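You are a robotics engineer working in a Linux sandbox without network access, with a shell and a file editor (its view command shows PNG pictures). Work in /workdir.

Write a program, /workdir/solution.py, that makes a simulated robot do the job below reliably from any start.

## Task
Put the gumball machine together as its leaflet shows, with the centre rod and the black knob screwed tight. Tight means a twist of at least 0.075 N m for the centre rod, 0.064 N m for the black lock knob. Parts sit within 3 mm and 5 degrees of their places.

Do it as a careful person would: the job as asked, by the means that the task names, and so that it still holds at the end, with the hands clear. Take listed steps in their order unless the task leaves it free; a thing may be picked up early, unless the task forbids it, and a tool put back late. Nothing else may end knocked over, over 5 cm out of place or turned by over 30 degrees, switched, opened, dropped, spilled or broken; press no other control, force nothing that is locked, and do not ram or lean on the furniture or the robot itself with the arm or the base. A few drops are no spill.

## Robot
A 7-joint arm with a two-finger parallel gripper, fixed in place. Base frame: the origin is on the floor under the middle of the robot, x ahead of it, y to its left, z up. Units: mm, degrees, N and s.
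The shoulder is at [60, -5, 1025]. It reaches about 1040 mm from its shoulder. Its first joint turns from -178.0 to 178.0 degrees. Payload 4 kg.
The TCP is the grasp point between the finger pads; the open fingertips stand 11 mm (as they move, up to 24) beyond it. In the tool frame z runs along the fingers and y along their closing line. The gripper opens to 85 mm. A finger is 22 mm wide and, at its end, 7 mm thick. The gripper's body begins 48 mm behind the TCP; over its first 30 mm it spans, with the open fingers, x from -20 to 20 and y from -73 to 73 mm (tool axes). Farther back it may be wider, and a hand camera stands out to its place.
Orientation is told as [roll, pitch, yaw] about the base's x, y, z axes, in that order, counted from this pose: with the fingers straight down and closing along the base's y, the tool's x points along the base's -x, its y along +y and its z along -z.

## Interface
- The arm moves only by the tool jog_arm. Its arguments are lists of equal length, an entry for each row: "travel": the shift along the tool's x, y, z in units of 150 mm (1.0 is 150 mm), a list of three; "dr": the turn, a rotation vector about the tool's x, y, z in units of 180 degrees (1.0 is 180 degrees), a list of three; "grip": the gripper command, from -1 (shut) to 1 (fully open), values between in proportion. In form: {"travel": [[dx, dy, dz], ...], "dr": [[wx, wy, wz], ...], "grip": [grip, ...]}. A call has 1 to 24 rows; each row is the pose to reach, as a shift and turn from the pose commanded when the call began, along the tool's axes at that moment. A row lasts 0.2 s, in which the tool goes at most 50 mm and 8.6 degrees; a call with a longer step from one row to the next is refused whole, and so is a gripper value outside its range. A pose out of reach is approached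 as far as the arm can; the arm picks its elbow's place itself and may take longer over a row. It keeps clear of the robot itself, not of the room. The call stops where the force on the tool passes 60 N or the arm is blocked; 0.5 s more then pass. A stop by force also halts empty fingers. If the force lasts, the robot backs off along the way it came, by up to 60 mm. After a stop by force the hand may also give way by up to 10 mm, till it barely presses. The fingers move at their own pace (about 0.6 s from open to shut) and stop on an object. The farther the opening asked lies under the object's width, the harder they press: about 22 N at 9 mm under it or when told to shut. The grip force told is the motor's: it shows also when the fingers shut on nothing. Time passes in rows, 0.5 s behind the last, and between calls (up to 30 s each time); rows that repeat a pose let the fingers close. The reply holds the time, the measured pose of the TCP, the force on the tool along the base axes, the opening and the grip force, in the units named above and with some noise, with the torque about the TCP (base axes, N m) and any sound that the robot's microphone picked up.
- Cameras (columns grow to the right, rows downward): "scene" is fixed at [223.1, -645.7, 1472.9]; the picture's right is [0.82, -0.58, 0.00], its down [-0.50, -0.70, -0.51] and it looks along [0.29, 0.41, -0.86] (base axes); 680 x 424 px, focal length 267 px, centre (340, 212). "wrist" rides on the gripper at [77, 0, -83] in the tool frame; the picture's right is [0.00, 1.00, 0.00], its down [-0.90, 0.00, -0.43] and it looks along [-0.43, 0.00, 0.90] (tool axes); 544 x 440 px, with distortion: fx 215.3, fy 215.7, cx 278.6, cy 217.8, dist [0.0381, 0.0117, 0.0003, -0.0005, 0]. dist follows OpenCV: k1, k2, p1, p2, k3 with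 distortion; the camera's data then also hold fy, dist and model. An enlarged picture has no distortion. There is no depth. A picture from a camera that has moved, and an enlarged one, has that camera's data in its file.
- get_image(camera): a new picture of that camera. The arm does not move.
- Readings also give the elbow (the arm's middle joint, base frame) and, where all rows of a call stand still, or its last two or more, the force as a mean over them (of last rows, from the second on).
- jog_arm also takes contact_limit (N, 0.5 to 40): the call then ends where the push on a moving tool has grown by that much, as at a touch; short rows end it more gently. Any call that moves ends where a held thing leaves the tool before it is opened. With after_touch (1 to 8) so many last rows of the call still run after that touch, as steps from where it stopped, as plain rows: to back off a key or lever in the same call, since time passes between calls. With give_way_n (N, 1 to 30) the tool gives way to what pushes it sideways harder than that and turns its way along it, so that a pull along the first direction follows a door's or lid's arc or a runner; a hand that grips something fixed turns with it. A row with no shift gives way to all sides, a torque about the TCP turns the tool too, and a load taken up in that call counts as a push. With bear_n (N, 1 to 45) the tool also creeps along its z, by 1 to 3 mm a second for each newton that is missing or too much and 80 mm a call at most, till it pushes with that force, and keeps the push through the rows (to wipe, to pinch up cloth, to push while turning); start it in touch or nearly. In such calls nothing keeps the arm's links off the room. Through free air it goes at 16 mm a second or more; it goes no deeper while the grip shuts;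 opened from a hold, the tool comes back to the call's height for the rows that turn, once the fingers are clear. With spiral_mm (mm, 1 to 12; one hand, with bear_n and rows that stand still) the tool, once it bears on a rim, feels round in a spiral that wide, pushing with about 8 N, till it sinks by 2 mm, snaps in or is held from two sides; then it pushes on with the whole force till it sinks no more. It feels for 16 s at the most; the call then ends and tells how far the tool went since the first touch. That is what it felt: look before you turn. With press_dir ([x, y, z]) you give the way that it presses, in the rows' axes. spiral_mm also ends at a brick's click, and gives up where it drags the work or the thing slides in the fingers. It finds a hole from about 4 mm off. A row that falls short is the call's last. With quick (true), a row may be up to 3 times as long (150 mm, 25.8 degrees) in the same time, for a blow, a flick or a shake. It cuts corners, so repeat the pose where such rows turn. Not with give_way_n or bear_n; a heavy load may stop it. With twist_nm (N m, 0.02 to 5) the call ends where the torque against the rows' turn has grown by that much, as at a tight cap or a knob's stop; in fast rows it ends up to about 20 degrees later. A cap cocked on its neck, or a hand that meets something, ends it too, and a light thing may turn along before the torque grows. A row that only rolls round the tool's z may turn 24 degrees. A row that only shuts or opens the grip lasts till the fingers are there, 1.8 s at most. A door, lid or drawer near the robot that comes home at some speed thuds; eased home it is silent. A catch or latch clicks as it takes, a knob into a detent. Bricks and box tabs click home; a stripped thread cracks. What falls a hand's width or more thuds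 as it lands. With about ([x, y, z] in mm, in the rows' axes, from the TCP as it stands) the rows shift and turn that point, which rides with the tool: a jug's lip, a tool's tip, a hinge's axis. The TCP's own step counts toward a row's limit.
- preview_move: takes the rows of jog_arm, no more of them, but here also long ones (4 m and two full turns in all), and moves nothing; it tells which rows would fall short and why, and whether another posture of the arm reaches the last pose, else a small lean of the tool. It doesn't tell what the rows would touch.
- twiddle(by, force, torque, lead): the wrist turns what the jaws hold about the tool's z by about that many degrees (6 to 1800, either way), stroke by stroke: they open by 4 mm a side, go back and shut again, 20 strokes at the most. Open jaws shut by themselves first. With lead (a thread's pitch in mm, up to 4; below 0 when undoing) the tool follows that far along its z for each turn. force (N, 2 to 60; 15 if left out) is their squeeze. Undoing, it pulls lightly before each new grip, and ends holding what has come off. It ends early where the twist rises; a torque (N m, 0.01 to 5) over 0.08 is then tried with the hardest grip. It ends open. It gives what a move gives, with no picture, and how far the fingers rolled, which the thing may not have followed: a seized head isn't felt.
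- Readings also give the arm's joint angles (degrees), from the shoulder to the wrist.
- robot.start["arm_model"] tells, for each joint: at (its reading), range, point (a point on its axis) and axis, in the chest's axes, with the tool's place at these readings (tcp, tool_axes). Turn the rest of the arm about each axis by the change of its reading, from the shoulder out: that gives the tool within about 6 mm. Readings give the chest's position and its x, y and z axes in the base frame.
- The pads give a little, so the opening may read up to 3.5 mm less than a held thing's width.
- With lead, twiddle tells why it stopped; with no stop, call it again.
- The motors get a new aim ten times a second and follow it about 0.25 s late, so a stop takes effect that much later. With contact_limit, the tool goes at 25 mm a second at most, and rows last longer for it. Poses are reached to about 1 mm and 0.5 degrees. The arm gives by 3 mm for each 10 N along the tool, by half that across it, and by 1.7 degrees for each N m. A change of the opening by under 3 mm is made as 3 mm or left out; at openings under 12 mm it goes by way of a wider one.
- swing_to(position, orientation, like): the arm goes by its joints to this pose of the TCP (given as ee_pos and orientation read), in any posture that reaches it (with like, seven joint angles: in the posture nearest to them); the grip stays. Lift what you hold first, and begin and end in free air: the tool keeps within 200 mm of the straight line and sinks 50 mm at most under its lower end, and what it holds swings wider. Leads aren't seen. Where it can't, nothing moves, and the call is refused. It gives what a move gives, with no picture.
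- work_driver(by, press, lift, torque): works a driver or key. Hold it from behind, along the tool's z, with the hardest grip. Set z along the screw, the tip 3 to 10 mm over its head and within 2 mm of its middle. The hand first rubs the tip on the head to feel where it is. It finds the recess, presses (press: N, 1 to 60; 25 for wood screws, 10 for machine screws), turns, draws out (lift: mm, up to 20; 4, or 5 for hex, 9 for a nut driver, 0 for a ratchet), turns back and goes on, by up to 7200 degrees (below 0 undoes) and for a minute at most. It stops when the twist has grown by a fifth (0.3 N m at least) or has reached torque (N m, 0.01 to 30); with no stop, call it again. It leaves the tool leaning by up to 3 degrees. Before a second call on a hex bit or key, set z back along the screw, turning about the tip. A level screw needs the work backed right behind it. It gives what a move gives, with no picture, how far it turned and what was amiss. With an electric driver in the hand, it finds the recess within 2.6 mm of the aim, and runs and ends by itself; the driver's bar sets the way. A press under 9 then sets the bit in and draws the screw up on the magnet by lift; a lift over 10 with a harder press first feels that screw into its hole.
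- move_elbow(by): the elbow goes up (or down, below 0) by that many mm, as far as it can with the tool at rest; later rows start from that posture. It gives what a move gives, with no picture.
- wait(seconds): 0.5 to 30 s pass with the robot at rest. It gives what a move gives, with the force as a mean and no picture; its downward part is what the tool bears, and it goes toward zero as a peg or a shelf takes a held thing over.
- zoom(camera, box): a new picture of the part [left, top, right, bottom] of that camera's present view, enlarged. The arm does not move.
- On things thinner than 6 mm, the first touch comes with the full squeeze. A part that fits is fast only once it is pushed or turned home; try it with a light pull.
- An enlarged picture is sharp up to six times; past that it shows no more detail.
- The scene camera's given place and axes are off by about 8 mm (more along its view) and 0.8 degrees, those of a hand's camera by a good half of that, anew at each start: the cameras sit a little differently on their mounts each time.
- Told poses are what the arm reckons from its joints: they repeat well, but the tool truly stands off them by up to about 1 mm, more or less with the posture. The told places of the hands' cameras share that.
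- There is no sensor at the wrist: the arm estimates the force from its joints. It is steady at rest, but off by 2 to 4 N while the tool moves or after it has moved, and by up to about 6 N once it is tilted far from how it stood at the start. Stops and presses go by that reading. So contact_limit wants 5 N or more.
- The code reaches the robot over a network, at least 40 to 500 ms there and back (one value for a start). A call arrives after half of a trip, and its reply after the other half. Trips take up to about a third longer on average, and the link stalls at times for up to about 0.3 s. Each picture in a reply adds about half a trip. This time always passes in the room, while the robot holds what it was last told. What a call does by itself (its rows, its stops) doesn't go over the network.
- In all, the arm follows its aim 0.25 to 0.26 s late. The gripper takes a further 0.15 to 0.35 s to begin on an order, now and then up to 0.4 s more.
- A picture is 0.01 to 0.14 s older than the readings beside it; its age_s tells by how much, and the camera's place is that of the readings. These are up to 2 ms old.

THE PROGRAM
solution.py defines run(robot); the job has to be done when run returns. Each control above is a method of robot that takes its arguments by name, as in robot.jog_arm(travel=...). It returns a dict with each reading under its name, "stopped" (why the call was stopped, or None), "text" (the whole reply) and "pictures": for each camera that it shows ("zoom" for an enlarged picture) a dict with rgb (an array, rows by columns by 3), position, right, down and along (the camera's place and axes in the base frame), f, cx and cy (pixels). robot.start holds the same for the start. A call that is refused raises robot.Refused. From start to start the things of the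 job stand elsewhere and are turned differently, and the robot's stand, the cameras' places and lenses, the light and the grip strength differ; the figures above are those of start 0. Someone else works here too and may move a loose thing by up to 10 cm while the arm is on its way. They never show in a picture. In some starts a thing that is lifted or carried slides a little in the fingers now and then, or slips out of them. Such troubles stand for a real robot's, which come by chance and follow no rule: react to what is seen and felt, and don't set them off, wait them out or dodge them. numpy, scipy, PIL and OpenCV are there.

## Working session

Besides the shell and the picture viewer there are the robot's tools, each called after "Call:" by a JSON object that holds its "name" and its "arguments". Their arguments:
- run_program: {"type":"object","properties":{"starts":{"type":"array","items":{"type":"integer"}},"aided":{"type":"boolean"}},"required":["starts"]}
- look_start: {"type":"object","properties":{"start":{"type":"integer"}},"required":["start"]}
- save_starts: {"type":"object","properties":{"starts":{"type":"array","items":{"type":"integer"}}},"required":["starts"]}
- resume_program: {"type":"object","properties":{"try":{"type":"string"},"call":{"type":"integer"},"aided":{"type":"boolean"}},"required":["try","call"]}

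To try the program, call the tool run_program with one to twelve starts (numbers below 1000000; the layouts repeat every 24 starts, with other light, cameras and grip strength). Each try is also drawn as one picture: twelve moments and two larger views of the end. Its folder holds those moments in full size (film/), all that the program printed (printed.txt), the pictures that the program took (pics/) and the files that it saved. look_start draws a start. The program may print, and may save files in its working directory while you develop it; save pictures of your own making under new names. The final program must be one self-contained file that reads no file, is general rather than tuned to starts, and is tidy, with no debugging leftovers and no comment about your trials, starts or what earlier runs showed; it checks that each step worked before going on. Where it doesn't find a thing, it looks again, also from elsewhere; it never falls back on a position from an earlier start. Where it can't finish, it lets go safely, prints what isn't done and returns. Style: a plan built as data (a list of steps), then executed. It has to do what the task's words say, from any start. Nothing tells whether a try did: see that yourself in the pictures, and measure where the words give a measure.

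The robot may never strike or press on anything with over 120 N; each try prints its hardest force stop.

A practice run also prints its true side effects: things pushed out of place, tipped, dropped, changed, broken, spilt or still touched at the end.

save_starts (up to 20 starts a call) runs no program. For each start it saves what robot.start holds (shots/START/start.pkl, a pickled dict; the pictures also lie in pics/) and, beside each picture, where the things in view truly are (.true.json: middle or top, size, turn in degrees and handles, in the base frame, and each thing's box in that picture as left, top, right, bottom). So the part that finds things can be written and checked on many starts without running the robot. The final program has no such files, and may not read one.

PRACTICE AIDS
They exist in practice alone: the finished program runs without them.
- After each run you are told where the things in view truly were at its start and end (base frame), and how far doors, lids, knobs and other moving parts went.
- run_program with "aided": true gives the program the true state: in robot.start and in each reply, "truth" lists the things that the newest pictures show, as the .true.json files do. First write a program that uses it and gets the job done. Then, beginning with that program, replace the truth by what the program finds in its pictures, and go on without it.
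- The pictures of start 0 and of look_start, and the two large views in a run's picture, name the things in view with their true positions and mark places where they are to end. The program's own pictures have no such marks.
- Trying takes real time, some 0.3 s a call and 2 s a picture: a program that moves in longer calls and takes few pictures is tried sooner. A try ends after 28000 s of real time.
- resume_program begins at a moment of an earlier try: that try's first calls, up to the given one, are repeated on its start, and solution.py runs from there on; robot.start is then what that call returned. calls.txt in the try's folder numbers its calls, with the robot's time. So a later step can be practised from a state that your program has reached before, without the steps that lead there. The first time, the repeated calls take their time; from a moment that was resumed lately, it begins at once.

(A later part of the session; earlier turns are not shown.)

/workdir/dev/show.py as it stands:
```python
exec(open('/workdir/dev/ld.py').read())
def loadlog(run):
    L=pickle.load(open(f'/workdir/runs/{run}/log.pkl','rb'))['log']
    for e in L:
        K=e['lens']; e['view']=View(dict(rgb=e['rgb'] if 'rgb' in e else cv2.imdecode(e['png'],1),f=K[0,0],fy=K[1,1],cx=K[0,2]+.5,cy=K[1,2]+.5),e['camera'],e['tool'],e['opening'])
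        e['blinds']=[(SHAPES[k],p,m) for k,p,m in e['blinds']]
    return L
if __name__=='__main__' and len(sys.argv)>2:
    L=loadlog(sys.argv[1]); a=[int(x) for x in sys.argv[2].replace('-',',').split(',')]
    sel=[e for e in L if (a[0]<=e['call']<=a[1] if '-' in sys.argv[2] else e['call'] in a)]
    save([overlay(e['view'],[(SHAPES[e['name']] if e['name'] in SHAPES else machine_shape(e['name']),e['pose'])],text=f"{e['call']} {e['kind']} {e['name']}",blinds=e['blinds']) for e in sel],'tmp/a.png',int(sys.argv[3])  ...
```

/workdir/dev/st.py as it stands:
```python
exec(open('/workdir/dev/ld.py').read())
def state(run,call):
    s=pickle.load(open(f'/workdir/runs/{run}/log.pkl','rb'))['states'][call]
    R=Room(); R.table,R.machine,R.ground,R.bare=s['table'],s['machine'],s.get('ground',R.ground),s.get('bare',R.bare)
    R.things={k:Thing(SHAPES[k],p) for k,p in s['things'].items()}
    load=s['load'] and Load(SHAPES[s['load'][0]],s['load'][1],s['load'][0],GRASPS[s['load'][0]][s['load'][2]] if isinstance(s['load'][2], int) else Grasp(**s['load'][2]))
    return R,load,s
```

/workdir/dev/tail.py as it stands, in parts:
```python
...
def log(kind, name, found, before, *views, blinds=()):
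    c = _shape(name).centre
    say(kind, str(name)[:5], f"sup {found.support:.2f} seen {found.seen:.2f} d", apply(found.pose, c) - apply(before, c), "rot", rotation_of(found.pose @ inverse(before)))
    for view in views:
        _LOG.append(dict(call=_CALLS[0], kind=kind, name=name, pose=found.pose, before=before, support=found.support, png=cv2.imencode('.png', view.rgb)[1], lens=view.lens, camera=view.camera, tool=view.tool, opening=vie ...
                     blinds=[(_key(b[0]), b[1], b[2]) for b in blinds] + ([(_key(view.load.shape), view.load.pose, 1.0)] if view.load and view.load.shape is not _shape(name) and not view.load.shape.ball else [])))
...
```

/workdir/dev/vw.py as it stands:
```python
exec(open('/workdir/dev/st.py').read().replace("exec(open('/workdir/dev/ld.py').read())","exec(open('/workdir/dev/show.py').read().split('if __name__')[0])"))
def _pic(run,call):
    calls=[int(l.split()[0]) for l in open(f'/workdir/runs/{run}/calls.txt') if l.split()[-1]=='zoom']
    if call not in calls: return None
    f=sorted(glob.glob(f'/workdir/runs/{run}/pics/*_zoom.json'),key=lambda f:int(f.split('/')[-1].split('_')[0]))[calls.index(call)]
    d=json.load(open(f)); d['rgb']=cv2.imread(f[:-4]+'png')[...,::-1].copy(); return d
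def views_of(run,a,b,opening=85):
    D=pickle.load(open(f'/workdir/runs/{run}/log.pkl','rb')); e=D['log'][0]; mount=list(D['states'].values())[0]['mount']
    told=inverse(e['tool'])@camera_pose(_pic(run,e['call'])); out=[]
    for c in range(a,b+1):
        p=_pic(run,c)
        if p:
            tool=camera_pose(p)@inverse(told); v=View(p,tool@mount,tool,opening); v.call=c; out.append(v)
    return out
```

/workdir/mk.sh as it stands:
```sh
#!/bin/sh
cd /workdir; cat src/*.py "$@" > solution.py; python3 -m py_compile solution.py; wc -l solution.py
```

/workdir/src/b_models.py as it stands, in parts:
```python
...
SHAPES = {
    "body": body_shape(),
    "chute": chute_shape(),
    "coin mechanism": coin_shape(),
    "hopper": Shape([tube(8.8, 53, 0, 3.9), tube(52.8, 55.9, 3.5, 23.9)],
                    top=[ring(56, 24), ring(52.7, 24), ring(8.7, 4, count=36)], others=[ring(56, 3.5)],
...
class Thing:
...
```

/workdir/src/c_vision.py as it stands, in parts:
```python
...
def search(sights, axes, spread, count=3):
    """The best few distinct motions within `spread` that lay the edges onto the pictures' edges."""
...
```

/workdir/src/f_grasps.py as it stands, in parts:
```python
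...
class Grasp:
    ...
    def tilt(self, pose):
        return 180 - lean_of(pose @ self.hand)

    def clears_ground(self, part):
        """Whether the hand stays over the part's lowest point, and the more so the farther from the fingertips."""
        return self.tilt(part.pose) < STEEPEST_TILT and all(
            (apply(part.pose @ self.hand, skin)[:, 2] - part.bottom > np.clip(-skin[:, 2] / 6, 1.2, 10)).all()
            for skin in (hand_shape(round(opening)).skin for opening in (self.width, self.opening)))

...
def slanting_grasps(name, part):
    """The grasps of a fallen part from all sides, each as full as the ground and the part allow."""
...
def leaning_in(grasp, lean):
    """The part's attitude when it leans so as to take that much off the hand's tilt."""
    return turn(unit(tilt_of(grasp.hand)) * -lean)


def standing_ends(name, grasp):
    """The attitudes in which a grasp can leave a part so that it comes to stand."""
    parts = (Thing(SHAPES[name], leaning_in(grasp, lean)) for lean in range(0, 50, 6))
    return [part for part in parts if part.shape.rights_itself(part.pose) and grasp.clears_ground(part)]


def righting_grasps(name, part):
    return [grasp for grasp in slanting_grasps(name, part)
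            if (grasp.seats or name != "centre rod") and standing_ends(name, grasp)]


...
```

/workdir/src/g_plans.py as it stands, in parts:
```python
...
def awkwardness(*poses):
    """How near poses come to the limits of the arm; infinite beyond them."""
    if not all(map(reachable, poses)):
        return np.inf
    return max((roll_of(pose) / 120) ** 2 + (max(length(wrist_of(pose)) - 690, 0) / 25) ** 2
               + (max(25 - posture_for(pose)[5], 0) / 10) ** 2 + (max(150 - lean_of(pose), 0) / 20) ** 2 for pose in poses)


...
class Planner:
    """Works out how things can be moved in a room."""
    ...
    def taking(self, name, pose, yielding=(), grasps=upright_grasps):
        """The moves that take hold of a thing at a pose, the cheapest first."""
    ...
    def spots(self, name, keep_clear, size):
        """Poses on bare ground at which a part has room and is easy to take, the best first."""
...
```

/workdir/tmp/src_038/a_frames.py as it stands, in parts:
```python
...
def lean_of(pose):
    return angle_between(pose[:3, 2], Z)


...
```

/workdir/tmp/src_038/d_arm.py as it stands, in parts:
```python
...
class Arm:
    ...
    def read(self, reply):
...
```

```bash
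cd /workdir && dev/L 040_start49 0 9999 170 | grep -n "SETBACK\|aside\|SHOW\|held\|closed" | head -50; echo; dev/L 040_start51 120 260 170 | head -60
```

```text
12:[58] closed 10.0 off [-0.6 -0.6  5.6] True
13:[60] SETBACK the fingers did not get hold of the chute
18:[70] aside chute [ 175.3 -499.7  740. ] False lean 0.0 w 5 tilts 0.0 0.0 cost 1.8
20:[79] closed -0.9 off [-0.   0.   0.6] False
21:[81] held chute sup 0.52 seen 0.66 d [0.1 0.  0.4] rot [0.4 0.2 0. ]
22:[83] held chute sup 0.57 seen 0.65 d [-0.6 -0.6 -0.6] rot [-0.2 -0.2  0.4]
26:[104] closed 0.0 off [-0.2  0.9 -0.1] False
27:[106] held chute sup 0.62 seen 1.00 d [-0.   0.3  0.5] rot [-0.2  0.5  0.2]
29:[107] SETBACK DROP chute
34:[130] SHOW found chute [ 182.2 -418.5  754.1] lean 90.7
38:[140] aside chute [ 169.2 -486.9  748.9] False lean 36.0 w 16 tilts 31.8 54.0 cost 1.7
40:[150] closed 0.0 off [-0.2  0.2  0. ] False
41:[152] held chute sup 0.60 seen 0.70 d [-0.2 -0.2  0.8] rot [ 0.3 -0.6 -0.3]
42:[154] held chute sup 0.55 seen 0.71 d [-0.5 -0.1  0.2] rot [-0.5  0.  -0.2]
44:[176] SHOW found chute [ 181.6 -480.9  754.6] lean 90.6
46:[180] aside chute [ 177.2 -474.2  739.7] False lean 18.0 w 34 tilts 30.4 42.0 cost 4.4
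48:[189] closed 10.9 off [ 9.2 -7.  17.7] True
49:[191] SETBACK the fingers did not get hold of the chute
54:[204] aside chute [ 169.2 -486.9  748.9] False lean 36.0 w 16 tilts 32.0 54.0 cost 1.6
56:[213] closed 0.0 off [ 0.5 -0.3  0.3] False
57:[215] held chute sup 0.54 seen 0.72 d [ 1.2 -0.1  0.3] rot [-0.2 -0.5 -0.1]
58:[217] held chute sup 0.54 seen 0.72 d [-1.  -0.4  0.4] rot [-0.3  0.2 -0. ]
60:[235] SHOW found chute [ 178.6 -486.4  754.7] lean 90.6
62:[239] aside chute [ 169.2 -486.9  748.9] False lean 36.0 w 16 tilts 32.3 54.0 cost 1.6
64:[248] closed 0.0 off [0.2 0.3 0.2] False
65:[250] held chute sup 0.56 seen 0.76 d [0.8 0.3 0. ] rot [-0.2 -0.  -0.2]
66:[252] held chute sup 0.56 seen 0.72 d [-1.1 -0.4  0.5] rot [-0.4  0.1  0.3]
68:[271] SHOW found chute [ 175.6 -484.5  754.3] lean 90.5
70:[275] aside chute [ 169.2 -486.9  748.9] False lean 36.0 w 16 tilts 32.2 54.0 cost 1.6
72:[284] closed 0.0 off [-0.4  0.1  0.2] False
73:[286] held chute sup 0.59 seen 0.72 d [ 0.6 -0.2  0.7] rot [-0.9 -0.9 -0.9]
74:[288] held chute sup 0.53 seen 0.70 d [-1.1 -0.4  0.4] rot [-0.9 -0.1  0.1]
76:[309] SHOW found chute [ 179.8 -483.3  754.8] lean 90.6
78:[313] aside chute [ 171.6 -485.8  746.7] False lean 36.0 w 16 tilts 24.3 54.0 cost 1.6
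80:[323] closed 0.0 off [0.4 0.6 0.4] False
81:[325] held chute sup 0.56 seen 0.71 d [0.4 0.1 0.3] rot [0.1 0.3 0.1]
82:[327] held chute sup 0.57 seen 0.74 d [-0.1  0.1  0.2] rot [ 0.1  0.1 -0.4]
84:[347] SHOW found chute [ 184.7 -482.2  754.6] lean 90.1
86:[351] aside chute [ 171.6 -485.8  746.7] False lean 36.0 w 16 tilts 24.1 54.0 cost 1.5
88:[360] closed 0.0 off [ 0.3  0.3 -0.5] False
89:[362] held chute sup 0.51 seen 0.74 d [ 0.5  0.2 -0.2] rot [-0.1  0.3  0.3]
90:[364] held chute sup 0.55 seen 0.76 d [ 0.2  0.2 -0.1] rot [ 0.   0.1 -0.2]
92:[385] SHOW found chute [ 177.6 -478.8  754.2] lean 90.1
94:[389] aside chute [ 171.6 -485.8  746.7] False lean 36.0 w 16 tilts 24.6 54.0 cost 1.5
96:[399] closed 0.0 off [-1.   0.3 -0.8] False
97:[401] held chute sup 0.46 seen 0.73 d [-0.2  0.7 -0.8] rot [-0.1  0.2 -0.7]
98:[403] held chute sup 0.55 seen 0.70 d [-0.5 -0.1  0.1] rot [-0.6  0.1 -0.1]
100:[423] SHOW found chute [ 183.4 -483.1  754.8] lean 90.3
101:[423] SETBACK there is no way to take the chute
106:[431] aside chute [ 171.6 -485.8  746.7] False lean 36.0 w 16 tilts 24.0 54.0 cost 1.5

[122] closed 0.0 off [0.4 0.  0.9] False
[124] held chute sup 0.76 seen 0.99 d [0.4 0.1 0. ] rot [-0.2  0.1  0. ]
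[126] mark body sup 0.63 seen 1.00 d [ 0.5 -0.4  0. ] rot [0. 0. 0.]
[128] held chute sup 0.68 seen 0.99 d [0.2 0.  0.5] rot [0.1 0.6 0.2]
[136] down to -0.2 force [-0.5  0.8  3.3]
[142] sight chute sup 0.77 seen 0.69 d [-0.8  0.4  0. ] rot [-0.8 -1.4  0.6]
[142] rests [ 0.3 -0.4 -0.2] 1.7 0.5
[142] == coin mechanism
[142] workability 1.4
[146] sight coin  sup 0.65 seen 1.00 d [0.3 0.4 0.1] rot [ 0.7  0.2 -0.4]
[150] sight coin  sup 0.65 seen 1.00 d [-0.1  0.   0.2] rot [0.1 0.  0.2]
[150] aside coin mechanism [ 322.1 -452.8  740.8] False lean 0.0 w 5 tilts 7.1 0.0 cost 3.2
[153] sight coin  sup 0.75 seen 1.00 d [-0.  -0.7 -0.1] rot [ 0.   0.1 -0.3]
[159] closed -0.9 off [0.4 0.6 0.1] False
[161] held coin  sup 0.72 seen 0.65 d [ 0.3  0.4 -0.4] rot [ 0.1 -0.  -0.4]
[163] STOP jog_arm stopped in row 14: the held thing left the tool; the command F [0.4, 0.4, 0.3] J [-62  50   2  71   0  62  28]
[163] SETBACK the arm stopped on its way (stopped in row 14: the held thing left the tool; the commanded pose is now the measured one)
[164] == coin mechanism
[174] fallen coin  sup 0.64 seen 1.00 d [ 9.6  6.7 13.6] rot [23.  91.1 50.1]
[174] SHOW found coin mechanism [ 340.3 -497.9  754.4] lean 90.0
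[174] workability 1.4
[178] sight coin  sup 0.63 seen 1.00 d [0.3 0.  0.2] rot [-0.1 -0.1  0. ]
[182] sight coin  sup 0.63 seen 1.00 d [-0.3  0.   0.4] rot [-0.1  0.  -0. ]
[182] SETBACK the coin mechanism cannot be set aside
[182] == coin mechanism
[182] workability 1.4
[186] sight coin  sup 0.62 seen 1.00 d [ 0.2 -0.1 -0.5] rot [ 0.1 -0.2 -0. ]
[190] sight coin  sup 0.62 seen 1.00 d [0.  0.1 0.4] rot [-0.1  0.1  0.1]
[190] SETBACK the coin mechanism cannot be set aside
[190] == coin mechanism
[190] workability 1.4
[194] sight coin  sup 0.63 seen 1.00 d [-0.2 -0.  -0.2] rot [ 0.1  0.1 -0.1]
[198] sight coin  sup 0.62 seen 1.00 d [ 0.2  0.1 -0.4] rot [ 0. -0. -0.]
[198] SETBACK the coin mechanism cannot be set aside
[198] == coin mechanism
[198] workability 1.4
[202] sight coin  sup 0.62 seen 1.00 d [-0.1 -0.1  0. ] rot [0.  0.  0.1]
[206] sight coin  sup 0.62 seen 1.00 d [-0.  -0.1  0.3] rot [-0.5  0.  -0.2]
[206] SETBACK the coin mechanism cannot be set aside
[206] == coin mechanism
[206] workability 1.4
[210] sight coin  sup 0.62 seen 1.00 d [ 0.2 -0.1 -0.3] rot [0.5 0.  0.1]
[214] sight coin  sup 0.63 seen 1.00 d [0.1 0.  0.7] rot [-0.1 -0.2  0. ]
[214] SETBACK the coin mechanism cannot be set aside
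[214] == coin mechanism
[214] workability 1.4
[218] sight coin  sup 0.63 seen 1.00 d [-0.2  0.2 -0.2] rot [ 0.1 -0.  -0. ]
[222] sight coin  sup 0.63 seen 1.00 d [ 0.1 -0.   0.1] rot [-0.1  0.   0.1]
[222] SETBACK the coin mechanism cannot be set aside
[222] == coin mechanism
[222] workability 1.4
[226] sight coin  sup 0.63 seen 1.00 d [ 0.1 -0.  -0.1] rot [ 0.1  0.  -0. ]
[230] sight coin  sup 0.61 seen 1.00 d [-0.  -0.   0.1] rot [-0.1 -0.   0. ]
[230] SETBACK the coin mechanism cannot be set aside
[230] == coin mechanism
[230] workability 1.4
[234] sight coin  sup 0.62 seen 1.00 d [-0.2  0.1 -0. ] rot [ 0.1  0.  -0. ]
[238] sight coin  sup 0.63 seen 1.00 d [ 0.2  0.1 -0.3] rot [0.  0.1 0. ]
[238] SETBACK the coin mechanism cannot be set aside
[238] == coin mechanism
```

```bash
cd /workdir && rm -f tmp/a.png; python3 dev/show.py 040_start49 140-176 4; cat dev/plot.py; cat tmp/what.py
```

```text
exec(open('/workdir/dev/st.py').read())
def plot(R,marks=(),size=700):
    c=R.things['body'].middle
    im=np.full((size,size,3),255,np.uint8)
    px=lambda p:(int(size/2-(p[1]-c[1])*.8),int(size/2-(p[0]-c[0])*.8))
    for p in R.ground[R.bare>0]: cv2.circle(im,px(p),1,(190,230,190),-1)
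    for k,t in R.things.items():
        for p in t.points: cv2.circle(im,px(p),0,(0,0,0),-1)
        cv2.putText(im,k[:6],px(t.middle),0,.4,(0,0,255),1)
    for p in marks: cv2.circle(im,px(p),2,(255,0,0),-1)
    cv2.line(im,px(c),px(c+unit((SHOULDER-c)*(1,1,0))*300),(200,200,0),1)
    return im
if __name__=='__main__' and len(sys.argv)>1:
    ims=[]
    for a in sys.argv[1:]:
        run,_,c=a.partition(':')
        S=pickle.load(open(f'/workdir/runs/{run}/log.pkl','rb'))['states']
        ims.append(plot(state(run,int(c) if c else list(S)[0])[0]))
    save(ims,'tmp/a.png',2)
WHAT = {48: "", 59: "", 29: "", 58: "", 33: "chute", 50: "knob", 52: "knob", 61: "chute mechanism", 62: "chute mechanism", 63: "chute mechanism", 49: "chute mechanism", 51: "chute mechanism"}
```

View /workdir/tmp/a.png

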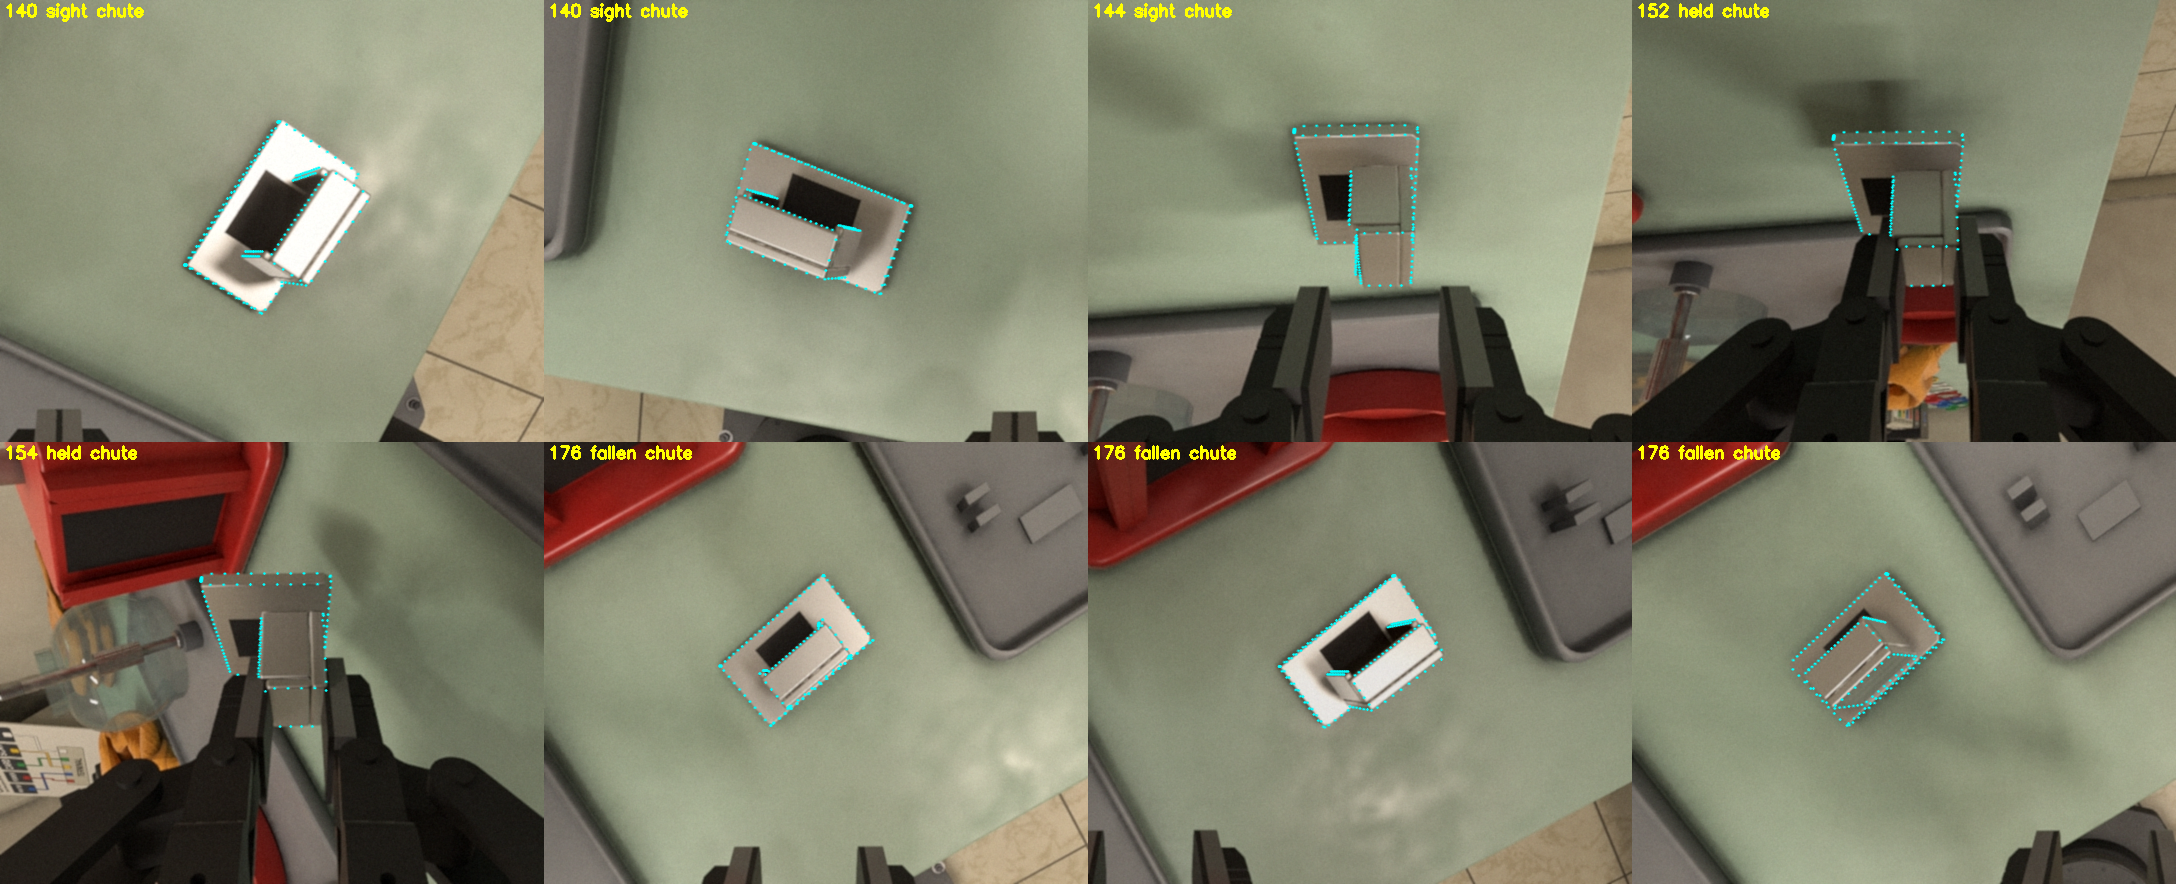

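```bash
cd /workdir && python3 - <<'E'
import glob,re
for f in sorted(glob.glob('runs/0[234]*/log.txt')):
    L=open(f).read().split('\n')
    for i,l in enumerate(L):
        m=re.search(r'aside (\D+?) \[.*lean ([\d.]+)(.*)',l)
        if m and float(m[2])>1:
            nxt=next((x for x in L[i+1:] if 'SHOW found' in x or 'SETBACK' in x or 'aside' in x),'')
            if '040_start49' in f and int(l[1:l.index(']')])>240: continue
            print(f[5:16],l[:6],m[1][:5],'lean',m[2],m[3][:32],'->',re.sub(r'\[.*?\]','',nxt)[:60])
E
```

```text
031_start0/ [185]  coin  lean 36.0  w 10 tilts 10.1 56.0 cost 4.7 ->  SHOW found coin mechanism  lean 89.6
031_start0/ [221]  coin  lean 36.0  w 10 tilts 2.2 56.0 cost 6.0 ->  SHOW found coin mechanism  lean 89.7
031_start0/ [253]  coin  lean 36.0  w 10 tilts 2.3 56.0 cost 5.7 ->  SHOW found coin mechanism  lean 89.7
031_start0/ [289]  coin  lean 36.0  w 10 tilts 2.3 56.0 cost 6.1 ->  SHOW found coin mechanism  lean 89.9
031_start0/ [325]  coin  lean 36.0  w 10 tilts 2.4 56.0 cost 6.4 ->  SHOW found coin mechanism  lean 89.8
031_start0/ [361]  coin  lean 36.0  w 10 tilts 2.5 56.0 cost 6.2 ->  SHOW found coin mechanism  lean 89.7
031_start0/ [402]  coin  lean 36.0  w 10 tilts 2.3 56.0 cost 6.1 ->  SHOW found coin mechanism  lean 89.9
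031_start0/ [439]  coin  lean 36.0  w 10 tilts 2.4 56.0 cost 6.1 ->  SHOW found coin mechanism  lean 89.7
031_start0/ [476]  coin  lean 36.0  w 10 tilts 2.3 56.0 cost 6.4 ->  SHOW found coin mechanism  lean 89.7
031_start0/ [513]  coin  lean 36.0  w 10 tilts 2.3 56.0 cost 6.4 ->  SHOW found coin mechanism  lean 89.5
031_start0/ [550]  coin  lean 36.0  w 10 tilts 2.4 56.0 cost 6.5 ->  SHOW found coin mechanism  lean 89.9
031_start0/ [587]  coin  lean 36.0  w 10 tilts 2.4 56.0 cost 6.2 ->  SHOW found coin mechanism  lean 89.9
031_start0/ [625]  coin  lean 36.0  w 10 tilts 2.2 56.0 cost 6.1 ->  SHOW found coin mechanism  lean 89.4
031_start0/ [662]  coin  lean 36.0  w 10 tilts 2.3 56.0 cost 5.9 ->  SHOW found coin mechanism  lean 89.7
031_start0/ [696]  coin  lean 36.0  w 10 tilts 2.1 56.0 cost 6.0 ->  SHOW found coin mechanism  lean 89.9
031_start0/ [732]  coin  lean 36.0  w 10 tilts 2.3 56.0 cost 6.1 ->  SHOW found coin mechanism  lean 89.7
031_start0/ [769]  coin  lean 36.0  w 10 tilts 2.3 56.0 cost 6.0 ->  SHOW found coin mechanism  lean 89.9
031_start0/ [806]  coin  lean 36.0  w 10 tilts 2.2 56.0 cost 6.3 ->  SHOW found coin mechanism  lean 89.7
031_start0/ [847]  coin  lean 36.0  w 10 tilts 2.3 56.0 cost 6.4 ->  SHOW found coin mechanism  lean 89.9
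031_start0/ [884]  coin  lean 36.0  w 10 tilts 2.3 56.0 cost 6.4 ->  SHOW found coin mechanism  lean 89.9
031_start0/ [919]  coin  lean 36.0  w 10 tilts 2.2 56.0 cost 6.1 ->  SHOW found coin mechanism  lean 89.6
031_start0/ [955]  coin  lean 36.0  w 10 tilts 2.1 56.0 cost 6.2 ->  SHOW found coin mechanism  lean 89.6
031_start0/ [992]  coin  lean 36.0  w 10 tilts 2.3 56.0 cost 6.1 ->  SHOW found coin mechanism  lean 89.9
031_start0/ [1029] coin  lean 36.0  w 10 tilts 2.1 56.0 cost 6.3 ->  SETBACK the arm stopped on its way (stopped in row 7: the h
031_start0/ [1058] coin  lean 36.0  w 10 tilts 2.1 56.0 cost 6.2 ->  SHOW found coin mechanism  lean 89.7
031_start0/ [1095] coin  lean 36.0  w 10 tilts 2.3 56.0 cost 6.1 ->  SHOW found coin mechanism  lean 89.6
031_start0/ [1132] coin  lean 36.0  w 10 tilts 2.2 56.0 cost 6.1 ->  SETBACK the arm stopped on its way (stopped in row 5: the h
031_start0/ [1164] coin  lean 24.0  w 10 tilts 13.7 52.0 cost 4.4 ->  SHOW found coin mechanism  lean 72.5
031_start0/ [1201] coin  lean 12.0  w 10 tilts 4.2 56.0 cost 8.7 ->  SHOW found coin mechanism  lean 7.1
031_start16 [220]  coin  lean 24.0  w 10 tilts 5.9 60.0 cost 3.6 ->  SETBACK the coin mechanism is not in the fingers as it was
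031_start16 [233]  coin  lean 24.0  w 10 tilts 5.9 60.0 cost 2.9 ->  SHOW found coin mechanism  lean 89.2
031_start16 [260]  coin  lean 18.0  w 10 tilts 29.3 42.0 cost 2.6 ->  SHOW found coin mechanism  lean 88.6
031_start16 [294]  coin  lean 12.0  w 10 tilts 21.2 56.0 cost 5.1 ->  SHOW found coin mechanism  lean 7.1
031_start16 [637]  centr lean 90.0  w 16 tilts 32.3 34.0 cost 10.1 ->  SETBACK the fingers did not get hold of the centre rod
031_start19 [96] a chute lean 24.0  w 34 tilts 24.0 44.0 cost 1.7 ->  SHOW found chute  lean 4.0
031_start19 [276]  coin  lean 24.0  w 60 tilts 6.2 60.0 cost 3.6 ->  SHOW found coin mechanism  lean 142.8
031_start19 [314]  coin  lean 42.0  w 60 tilts 42.9 58.0 cost 3.8 ->  SHOW found coin mechanism  lean 89.9
031_start2/ [83] a chute lean 18.0  w 34 tilts 25.0 50.0 cost 2.1 ->  SETBACK the chute is not where it was
031_start2/ [106]  chute lean 18.0  w 34 tilts 24.9 50.0 cost 2.1 ->  SHOW found chute  lean 4.2
031_start2/ [533]  centr lean 90.0  w 16 tilts 11.0 2.0 cost 7.6 ->  SHOW found centre rod  lean 89.8
031_start2/ [772]  knob lean 30.0  w 28.5 tilts 21.7 38.0 cost 2.9 ->  SHOW found knob  lean 5.1
032_start32 [104]  chute lean 18.0  w 34 tilts 29.2 42.0 cost 2.3 ->  SHOW found chute  lean 5.2
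032_start43 [80] a chute lean 18.0  w 34 tilts 24.2 50.0 cost 3.6 ->  SHOW found chute  lean 4.9
038_start48 [618]  centr lean 90.0  w 14 tilts 12.2 10.0 cost 5.6 ->  SHOW found centre rod  lean 89.4
038_start48 [729]  centr lean 90.0  w 16 tilts 28.0 37.7 cost 2.3 ->  SHOW found centre rod  lean 89.8
038_start53 [325]  centr lean 90.0  w 14 tilts 26.1 26.0 cost 8.5 ->  SETBACK the arm stopped on its way (stopped in row 4: the h
038_start53 [360]  centr lean 90.0  w 14 tilts 4.6 2.0 cost 5.0 ->  SETBACK the fingers did not get hold of the centre rod
038_start53 [381]  centr lean 90.0  w 14 tilts 15.9 14.0 cost 6.8 ->  SETBACK the fingers did not get hold of the centre rod
038_start53 [403]  centr lean 90.0  w 16 tilts 18.3 18.0 cost 8.4 ->  SHOW found centre rod  lean 89.2
038_start56 [435]  centr lean 90.0  w 8 tilts 6.4 6.0 cost 6.5 ->  SETBACK the fingers did not get hold of the centre rod
038_start56 [462]  centr lean 90.0  w 8 tilts 6.3 6.0 cost 6.5 ->  SETBACK the fingers did not get hold of the centre rod
038_start56 [491]  centr lean 90.0  w 8 tilts 6.2 6.0 cost 6.3 ->  SETBACK the fingers did not get hold of the centre rod
038_start56 [522]  centr lean 90.0  w 8 tilts 11.7 6.0 cost 5.7 ->  SHOW found centre rod  lean 90.3
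040_start49 [140]  chute lean 36.0  w 16 tilts 31.8 54.0 cost 1.7 ->  SHOW found chute  lean 90.6
040_start49 [180]  chute lean 18.0  w 34 tilts 30.4 42.0 cost 4.4 ->  SETBACK the fingers did not get hold of the chute
040_start49 [204]  chute lean 36.0  w 16 tilts 32.0 54.0 cost 1.6 ->  SHOW found chute  lean 90.6
040_start49 [239]  chute lean 36.0  w 16 tilts 32.3 54.0 cost 1.6 ->  SHOW found chute  lean 90.5
040_start50 [380]  knob lean 90.0  w 28.5 tilts 57.2 34.0 cost 7.4 ->  SHOW found knob  lean 89.8
040_start50 [413]  knob lean 24.0  w 28.5 tilts 37.7 28.0 cost 3.4 ->  SHOW found knob  lean 174.6
040_start50 [447]  knob lean 90.0  w 28.5 tilts 54.6 34.0 cost 7.0 ->  SHOW found knob  lean 88.9
040_start50 [482]  knob lean 18.0  w 28.5 tilts 53.8 18.0 cost 5.5 ->  SHOW found knob  lean 177.5
040_start50 [517]  knob lean 90.0  w 28.5 tilts 58.7 34.0 cost 7.2 ->  SHOW found knob  lean 89.8
040_start50 [552]  knob lean 30.0  w 28.5 tilts 38.1 22.0 cost 3.1 ->  SHOW found knob  lean 177.1
040_start50 [593]  knob lean 90.0  w 28.5 tilts 56.6 34.0 cost 7.2 ->  SHOW found knob  lean 89.9
040_start50 [628]  knob lean 18.0  w 28.5 tilts 54.2 18.0 cost 5.8 ->  SHOW found knob  lean 0.0
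040_start52 [376]  knob lean 90.0  w 28.5 tilts 61.9 26.0 cost 8.3 ->  SHOW found knob  lean 89.9
040_start52 [411]  knob lean 30.0  w 28.5 tilts 30.6 30.0 cost 3.3 ->  SHOW found knob  lean 0.0
040_start59 [81] a chute lean 18.0  w 34 tilts 31.4 42.0 cost 1.3 ->  SHOW found chute  lean 5.6
040_start61 [164]  coin  lean 42.0  w 60 tilts 29.4 50.0 cost 1.6 ->  SHOW found coin mechanism  lean 89.6
```

```bash
cd /workdir && rm -f tmp/a.png; python3 dev/plot.py 040_start51:182 040_start63:$(python3 -c "
import pickle;print(sorted(pickle.load(open('runs/040_start63/log.pkl','rb'))['states'])[5])"); dev/L 040_start63 90 9999 150 | head -60
```

```text
[93] fallen chute sup 0.37 seen 0.97 d [-33.9 -80.6  33.2] rot [-12.7 122.2 -20.4]
[99] fallen chute sup 0.35 seen 1.00 d [ 1.9  1.4 -6.6] rot [-7.6 -0.4  2.2]
[105] fallen chute sup 0.25 seen 1.00 d [ 9.1 -3.1 23.9] rot [ 69.5 164.    5.7]
[111] fallen chute sup 0.28 seen 1.00 d [-12.1  72.2  28. ] rot [-48.7 111.7 -94.4]
[119] fallen chute sup 0.31 seen 1.00 d [-6.  35.8 23.5] rot [  28.5  -70.  -119.9]
[125] fallen chute sup 0.25 seen 1.00 d [-47.5  39.4  43.2] rot [125.8  64.8 -85.8]
[131] fallen chute sup 0.31 seen 1.00 d [-83.3  18.5  17.6] rot [-59.6 159.7  39. ]
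[137] fallen chute sup 0.29 seen 0.98 d [-31.7 -16.3  41.1] rot [  8.6 -92.3  71.6]
[186] fallen chute sup 0.26 seen 1.00 d [  9.8 -46.1  16.6] rot [71.2 30.6 35.1]
[192] fallen chute sup 0.30 seen 1.00 d [61.9 63.8 58.1] rot [-141.    75.4  -72.5]
[198] fallen chute sup 0.34 seen 0.89 d [-64.2  37.3  24. ] rot [87.3 33.8 35.2]
[206] fallen chute sup 0.26 seen 1.00 d [-23.  -67.7  32.6] rot [ 29.7  72.4 -28.9]
[214] fallen chute sup 0.39 seen 1.00 d [14.6 90.7 44.4] rot [107.4 -59.5 -21.5]
[222] fallen chute sup 0.30 seen 1.00 d [-37.9 -93.5  -9. ] rot [111.9   3.7 110.1]
[229] fallen chute sup 0.32 seen 1.00 d [-81.6  26.6  19.9] rot [  38.7  -91.5 -108.9]
[235] fallen chute sup 0.24 seen 1.00 d [-84.7  42.   33.8] rot [-69.2  51.1 154.3]
[241] fallen chute sup 0.26 seen 0.83 d [ 44.6 101.7  35.2] rot [-67.2  12.2 -63.7]
[247] fallen chute sup 0.47 seen 0.80 d [ 43.2 -58.7  37.3] rot [-48.5  91.6  14.2]
[253] fallen chute sup 0.46 seen 1.00 d [ 36.2  54.4 -17.6] rot [162.1  62.   -4.3]
[259] fallen chute sup 0.47 seen 1.00 d [ 21.1 -11.2  15.6] rot [  47.7 -130.5   24.5]
[265] fallen chute sup 0.36 seen 1.00 d [-79.4  -2.9  18.8] rot [  24.2  -80.5 -101.1]
[271] fallen chute sup 0.35 seen 0.90 d [-96.   -4.7  22.4] rot [-29.1  85.8  42.6]
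[271] SHOW found chute [ 623.1 -634.2  776.1] lean 136.4
[271] workability 0.7
[275] sight chute sup 0.42 seen 1.00 d [-1.7 -4.3 -1.3] rot [-0.6  4.1  0.9]
[279] sight chute sup 0.39 seen 1.00 d [-3.8 -2.8 -5.4] rot [ 0.4  3.3 -0.9]
[279] SETBACK the chute cannot be set aside
[279] == chute
[279] workability 0.7
[283] sight chute sup 0.40 seen 1.00 d [-0.  -0.2 -0.2] rot [0.  0.2 0. ]
[287] sight chute sup 0.41 seen 1.00 d [ 0.5 -0.6 -0.2] rot [-2.  -0.9  0.8]
[287] SETBACK the chute cannot be set aside
[287] == chute
[287] workability 0.7
[291] sight chute sup 0.44 seen 1.00 d [-0.  -0.2 -0.2] rot [-0.2  0.3  0. ]
[295] sight chute sup 0.43 seen 1.00 d [-0.   0.1 -0.8] rot [-0.9  0.8 -0. ]
[295] SETBACK the chute cannot be set aside
[295] == chute
[295] workability 0.7
[299] sight chute sup 0.48 seen 1.00 d [ 8.   7.8 -1.5] rot [ 2.1 -0.2 -0.5]
[303] sight chute sup 0.48 seen 1.00 d [ 0.   0.4 -1.3] rot [0.2 0.  0.2]
[303] SETBACK the chute cannot be set aside
[303] == chute
[303] workability 0.7
[307] sight chute sup 0.39 seen 1.00 d [ 4.5  3.3 -8.7] rot [-3.6  2.  -0.8]
[311] sight chute sup 0.41 seen 1.00 d [-0.   0.1 -0.6] rot [ 0.8 -0.7  0.1]
[311] SETBACK the chute cannot be set aside
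[311] == chute
[311] workability 0.7
[315] sight chute sup 0.37 seen 1.00 d [ 0.  -0.1  0.6] rot [-0.4  0.1  0.1]
[319] sight chute sup 0.39 seen 1.00 d [ 0.  -0.1  0.5] rot [-0.2  0.7 -0.1]
[319] SETBACK the chute cannot be set aside
[319] == chute
[319] workability 0.7
[323] sight chute sup 0.35 seen 1.00 d [-0.2 -0.1  0.5] rot [-0.8  0.6 -0.1]
[333] fallen chute sup 0.50 seen 1.00 d [-9.7 -5.7 36. ] rot [-54.7 141.    9.8]
[333] SHOW found chute [ 620.8 -636.6  776.8] lean 150.6
[337] sight chute sup 0.41 seen 1.00 d [-2.3 -3.9 -2. ] rot [4.1 1.2 0.4]
[337] SETBACK the chute cannot be set aside
[337] == chute
```

View /workdir/tmp/a.png

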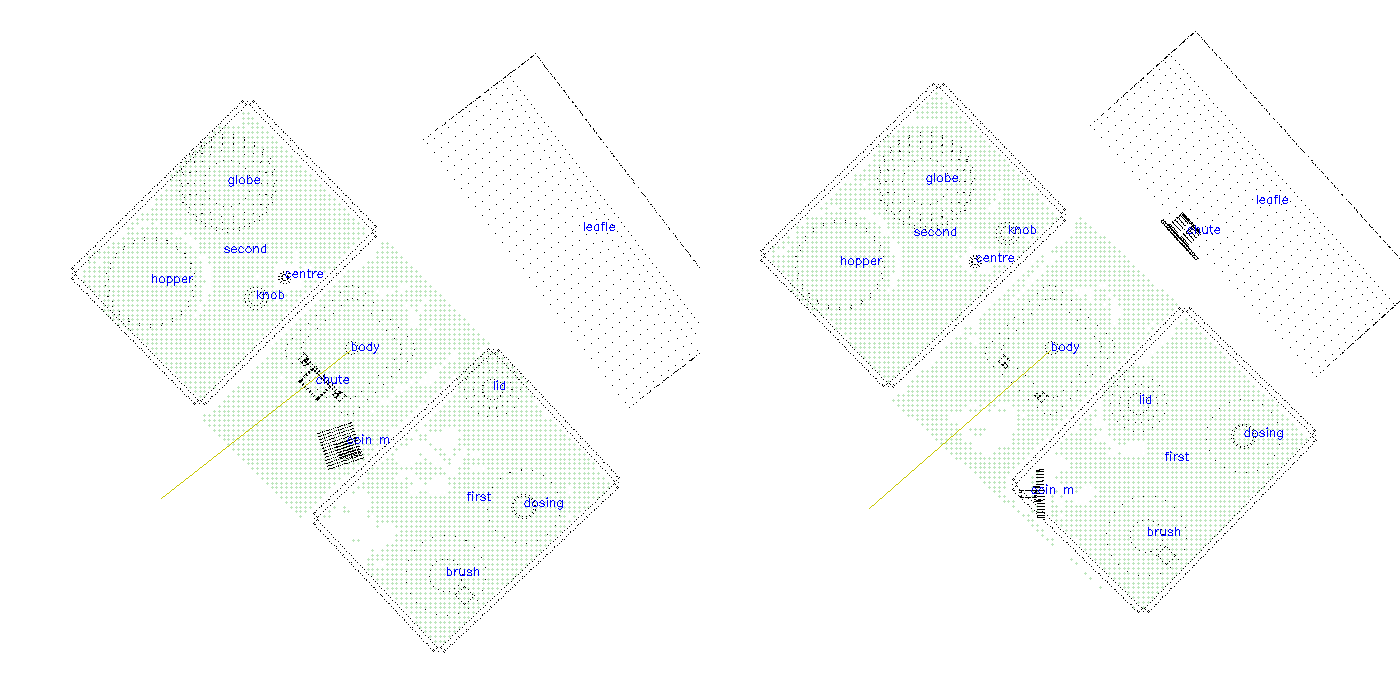

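```bash
cd /workdir && cp -r src tmp/src_040 && ./mk.sh dev/tail.py && cat > tmp/u.py <<'E'
exec(open('/workdir/dev/vw.py').read())
R=state('040_start51',182)[0]; name='coin mechanism'; P=Planner(R); part=R.things[name]
print(part.pose.round(2))
t0=time.time()
G=list(slanting_grasps(name,part)); print(len(G), time.time()-t0)
takes=P.taking(name,part.pose,(),slanting_grasps); print(len(takes))
for t in takes:
    print(f"cost {t.cost:.1f} w {t.grasp.width} tilt {t.grasp.tilt(part.pose):.0f} inpart {180-lean_of(t.grasp.hand):.0f}", [round(lean_of(p.pose)) for p in standing_ends(name,t.grasp)], t.grasp.clears_ground(Thing(SHAPES[name], leaning_in(t.grasp, 90))))
RG=righting_grasps(name,part)
for g in RG: print('R',g.width,round(g.tilt(part.pose)),round(180-lean_of(g.hand)),g.drawback,[round(lean_of(p.pose)) for p in standing_ends(name,g)], awkwardness(part.pose@g.hand))
print(len(list(islice(P.spots(name,(),0.9*SHAPES[name].radius),15))), SHAPES[name].radius)
E
python3 tmp/u.py
```

```text
2308 solution.py
[[  -0.22   -0.21    0.95  315.01]
 [   0.69    0.66    0.31 -495.98]
 [  -0.69    0.72    0.    764.94]
 [   0.      0.      0.      1.  ]]
62 0.279573917388916
0
R 5 47 100 1.1414980176432885 [48] inf
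R 5 46 92 1.1414980176432885 [42, 48] inf
R 5 47 84 1.1414980176432885 [36, 42, 48] inf
R 5 48 76 1.1414980176432885 [30, 36, 42, 48] inf
R 5 50 68 1.1414980176432885 [24, 30, 36, 42, 48] inf
R 5 53 60 1.1414980176432885 [18, 24, 30, 36, 42, 48] inf
R 5 57 52 1.1414980176432885 [12, 18, 24, 30, 36, 42, 48] inf
R 5 61 44 1.5414980176432884 [6, 12, 18, 24, 30, 36, 42, 48] inf
R 5 61 44 1.5414980176432884 [6, 12, 18, 24, 30, 36, 42, 48] inf
R 5 57 52 1.1414980176432885 [6, 12, 18, 24, 30, 36, 42, 48] inf
R 5 53 60 1.1414980176432885 [6, 12, 18, 24, 30, 36, 42, 48] inf
R 5 50 68 1.1414980176432885 [12, 18, 24, 30, 36, 42, 48] inf
R 5 48 76 1.1414980176432885 [18, 24, 30, 36, 42, 48] inf
R 5 47 84 1.1414980176432885 [24, 30, 36, 42, 48] inf
R 5 46 92 1.1414980176432885 [36, 42, 48] inf
R 5 47 100 1.1414980176432885 [42, 48] inf
R 5 49 108 1.1414980176432885 [48] inf
R 5 49 108 1.1414980176432885 [48] inf
R 5 47 100 1.1414980176432885 [42, 48] inf
R 5 46 92 1.1414980176432885 [36, 42, 48] inf
R 5 47 84 1.1414980176432885 [30, 36, 42, 48] inf
R 5 48 76 1.1414980176432885 [18, 24, 30, 36, 42, 48] inf
R 5 50 68 1.1414980176432885 [12, 18, 24, 30, 36, 42, 48] inf
R 5 53 60 1.1414980176432885 [6, 12, 18, 24, 30, 36, 42, 48] inf
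R 5 57 52 1.1414980176432885 [6, 12, 18, 24, 30, 36, 42, 48] inf
R 5 61 44 1.1414980176432885 [0, 6, 12, 18, 24, 30, 36, 42, 48] inf
R 5 61 44 1.1414980176432885 [0, 6, 12, 18, 24, 30, 36, 42, 48] inf
R 5 57 52 1.1414980176432885 [0, 6, 12, 18, 24, 30, 36, 42, 48] inf
R 5 53 60 1.1414980176432885 [0, 6, 12, 18, 24, 30, 36, 42, 48] inf
R 5 50 68 1.1414980176432885 [12, 18, 24, 30, 36, 42, 48] inf
R 5 48 76 1.1414980176432885 [18, 24, 30, 36, 42, 48] inf
R 5 47 84 1.1414980176432885 [24, 30, 36, 42, 48] inf
R 5 46 92 1.1414980176432885 [36, 42, 48] inf
R 5 47 100 1.1414980176432885 [42, 48] inf
R 5 49 108 1.1414980176432885 [48] inf
R 5 49 108 1.7418284979347165 [48] inf
R 5 47 100 0.9418284979347165 [42, 48] inf
R 5 46 92 0.1418284979347164 [36, 42, 48] inf
R 5 47 84 0.1418284979347164 [30, 36, 42, 48] inf
R 5 48 76 0.1418284979347164 [24, 30, 36, 42, 48] inf
R 5 50 68 0.1418284979347164 [12, 18, 24, 30, 36, 42, 48] inf
R 5 53 60 0.5418284979347164 [6, 12, 18, 24, 30, 36, 42, 48] inf
R 5 53 60 0.5418284979347164 [0, 6, 12, 18, 24, 30, 36, 42, 48] inf
R 5 50 68 0.1418284979347164 [12, 18, 24, 30, 36, 42, 48] inf
R 5 48 76 0.1418284979347164 [18, 24, 30, 36, 42, 48] inf
R 5 47 84 0.1418284979347164 [24, 30, 36, 42, 48] inf
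R 5 46 92 0.1418284979347164 [36, 42, 48] inf
R 5 47 100 0.9418284979347165 [42, 48] inf
R 5 49 108 1.7418284979347165 [48] inf
15 40.0491260828498
```

```bash
cd /workdir && dev/L 040_start63 60 95 150; rm -f tmp/a.png; python3 dev/show.py 040_start63 84-111 4
```

```text
[60] held chute sup 0.72 seen 0.95 d [-0.9  0.   1.5] rot [-0.2  3.9 -0. ]
[62] SETBACK DROP chute
[63] == chute
[71] fallen chute sup 0.37 seen 0.86 d [65.3 22.3 46.8] rot [ 30.9  74.6 114.5]
[77] fallen chute sup 0.30 seen 0.95 d [-89.8 -21.8  14.6] rot [-135.8  -48.5  -56.7]
[87] fallen chute sup 0.53 seen 1.00 d [-71.4  11.    9.3] rot [115.4 -95.9 -32. ]
[93] fallen chute sup 0.37 seen 0.97 d [-33.9 -80.6  33.2] rot [-12.7 122.2 -20.4]
---
```

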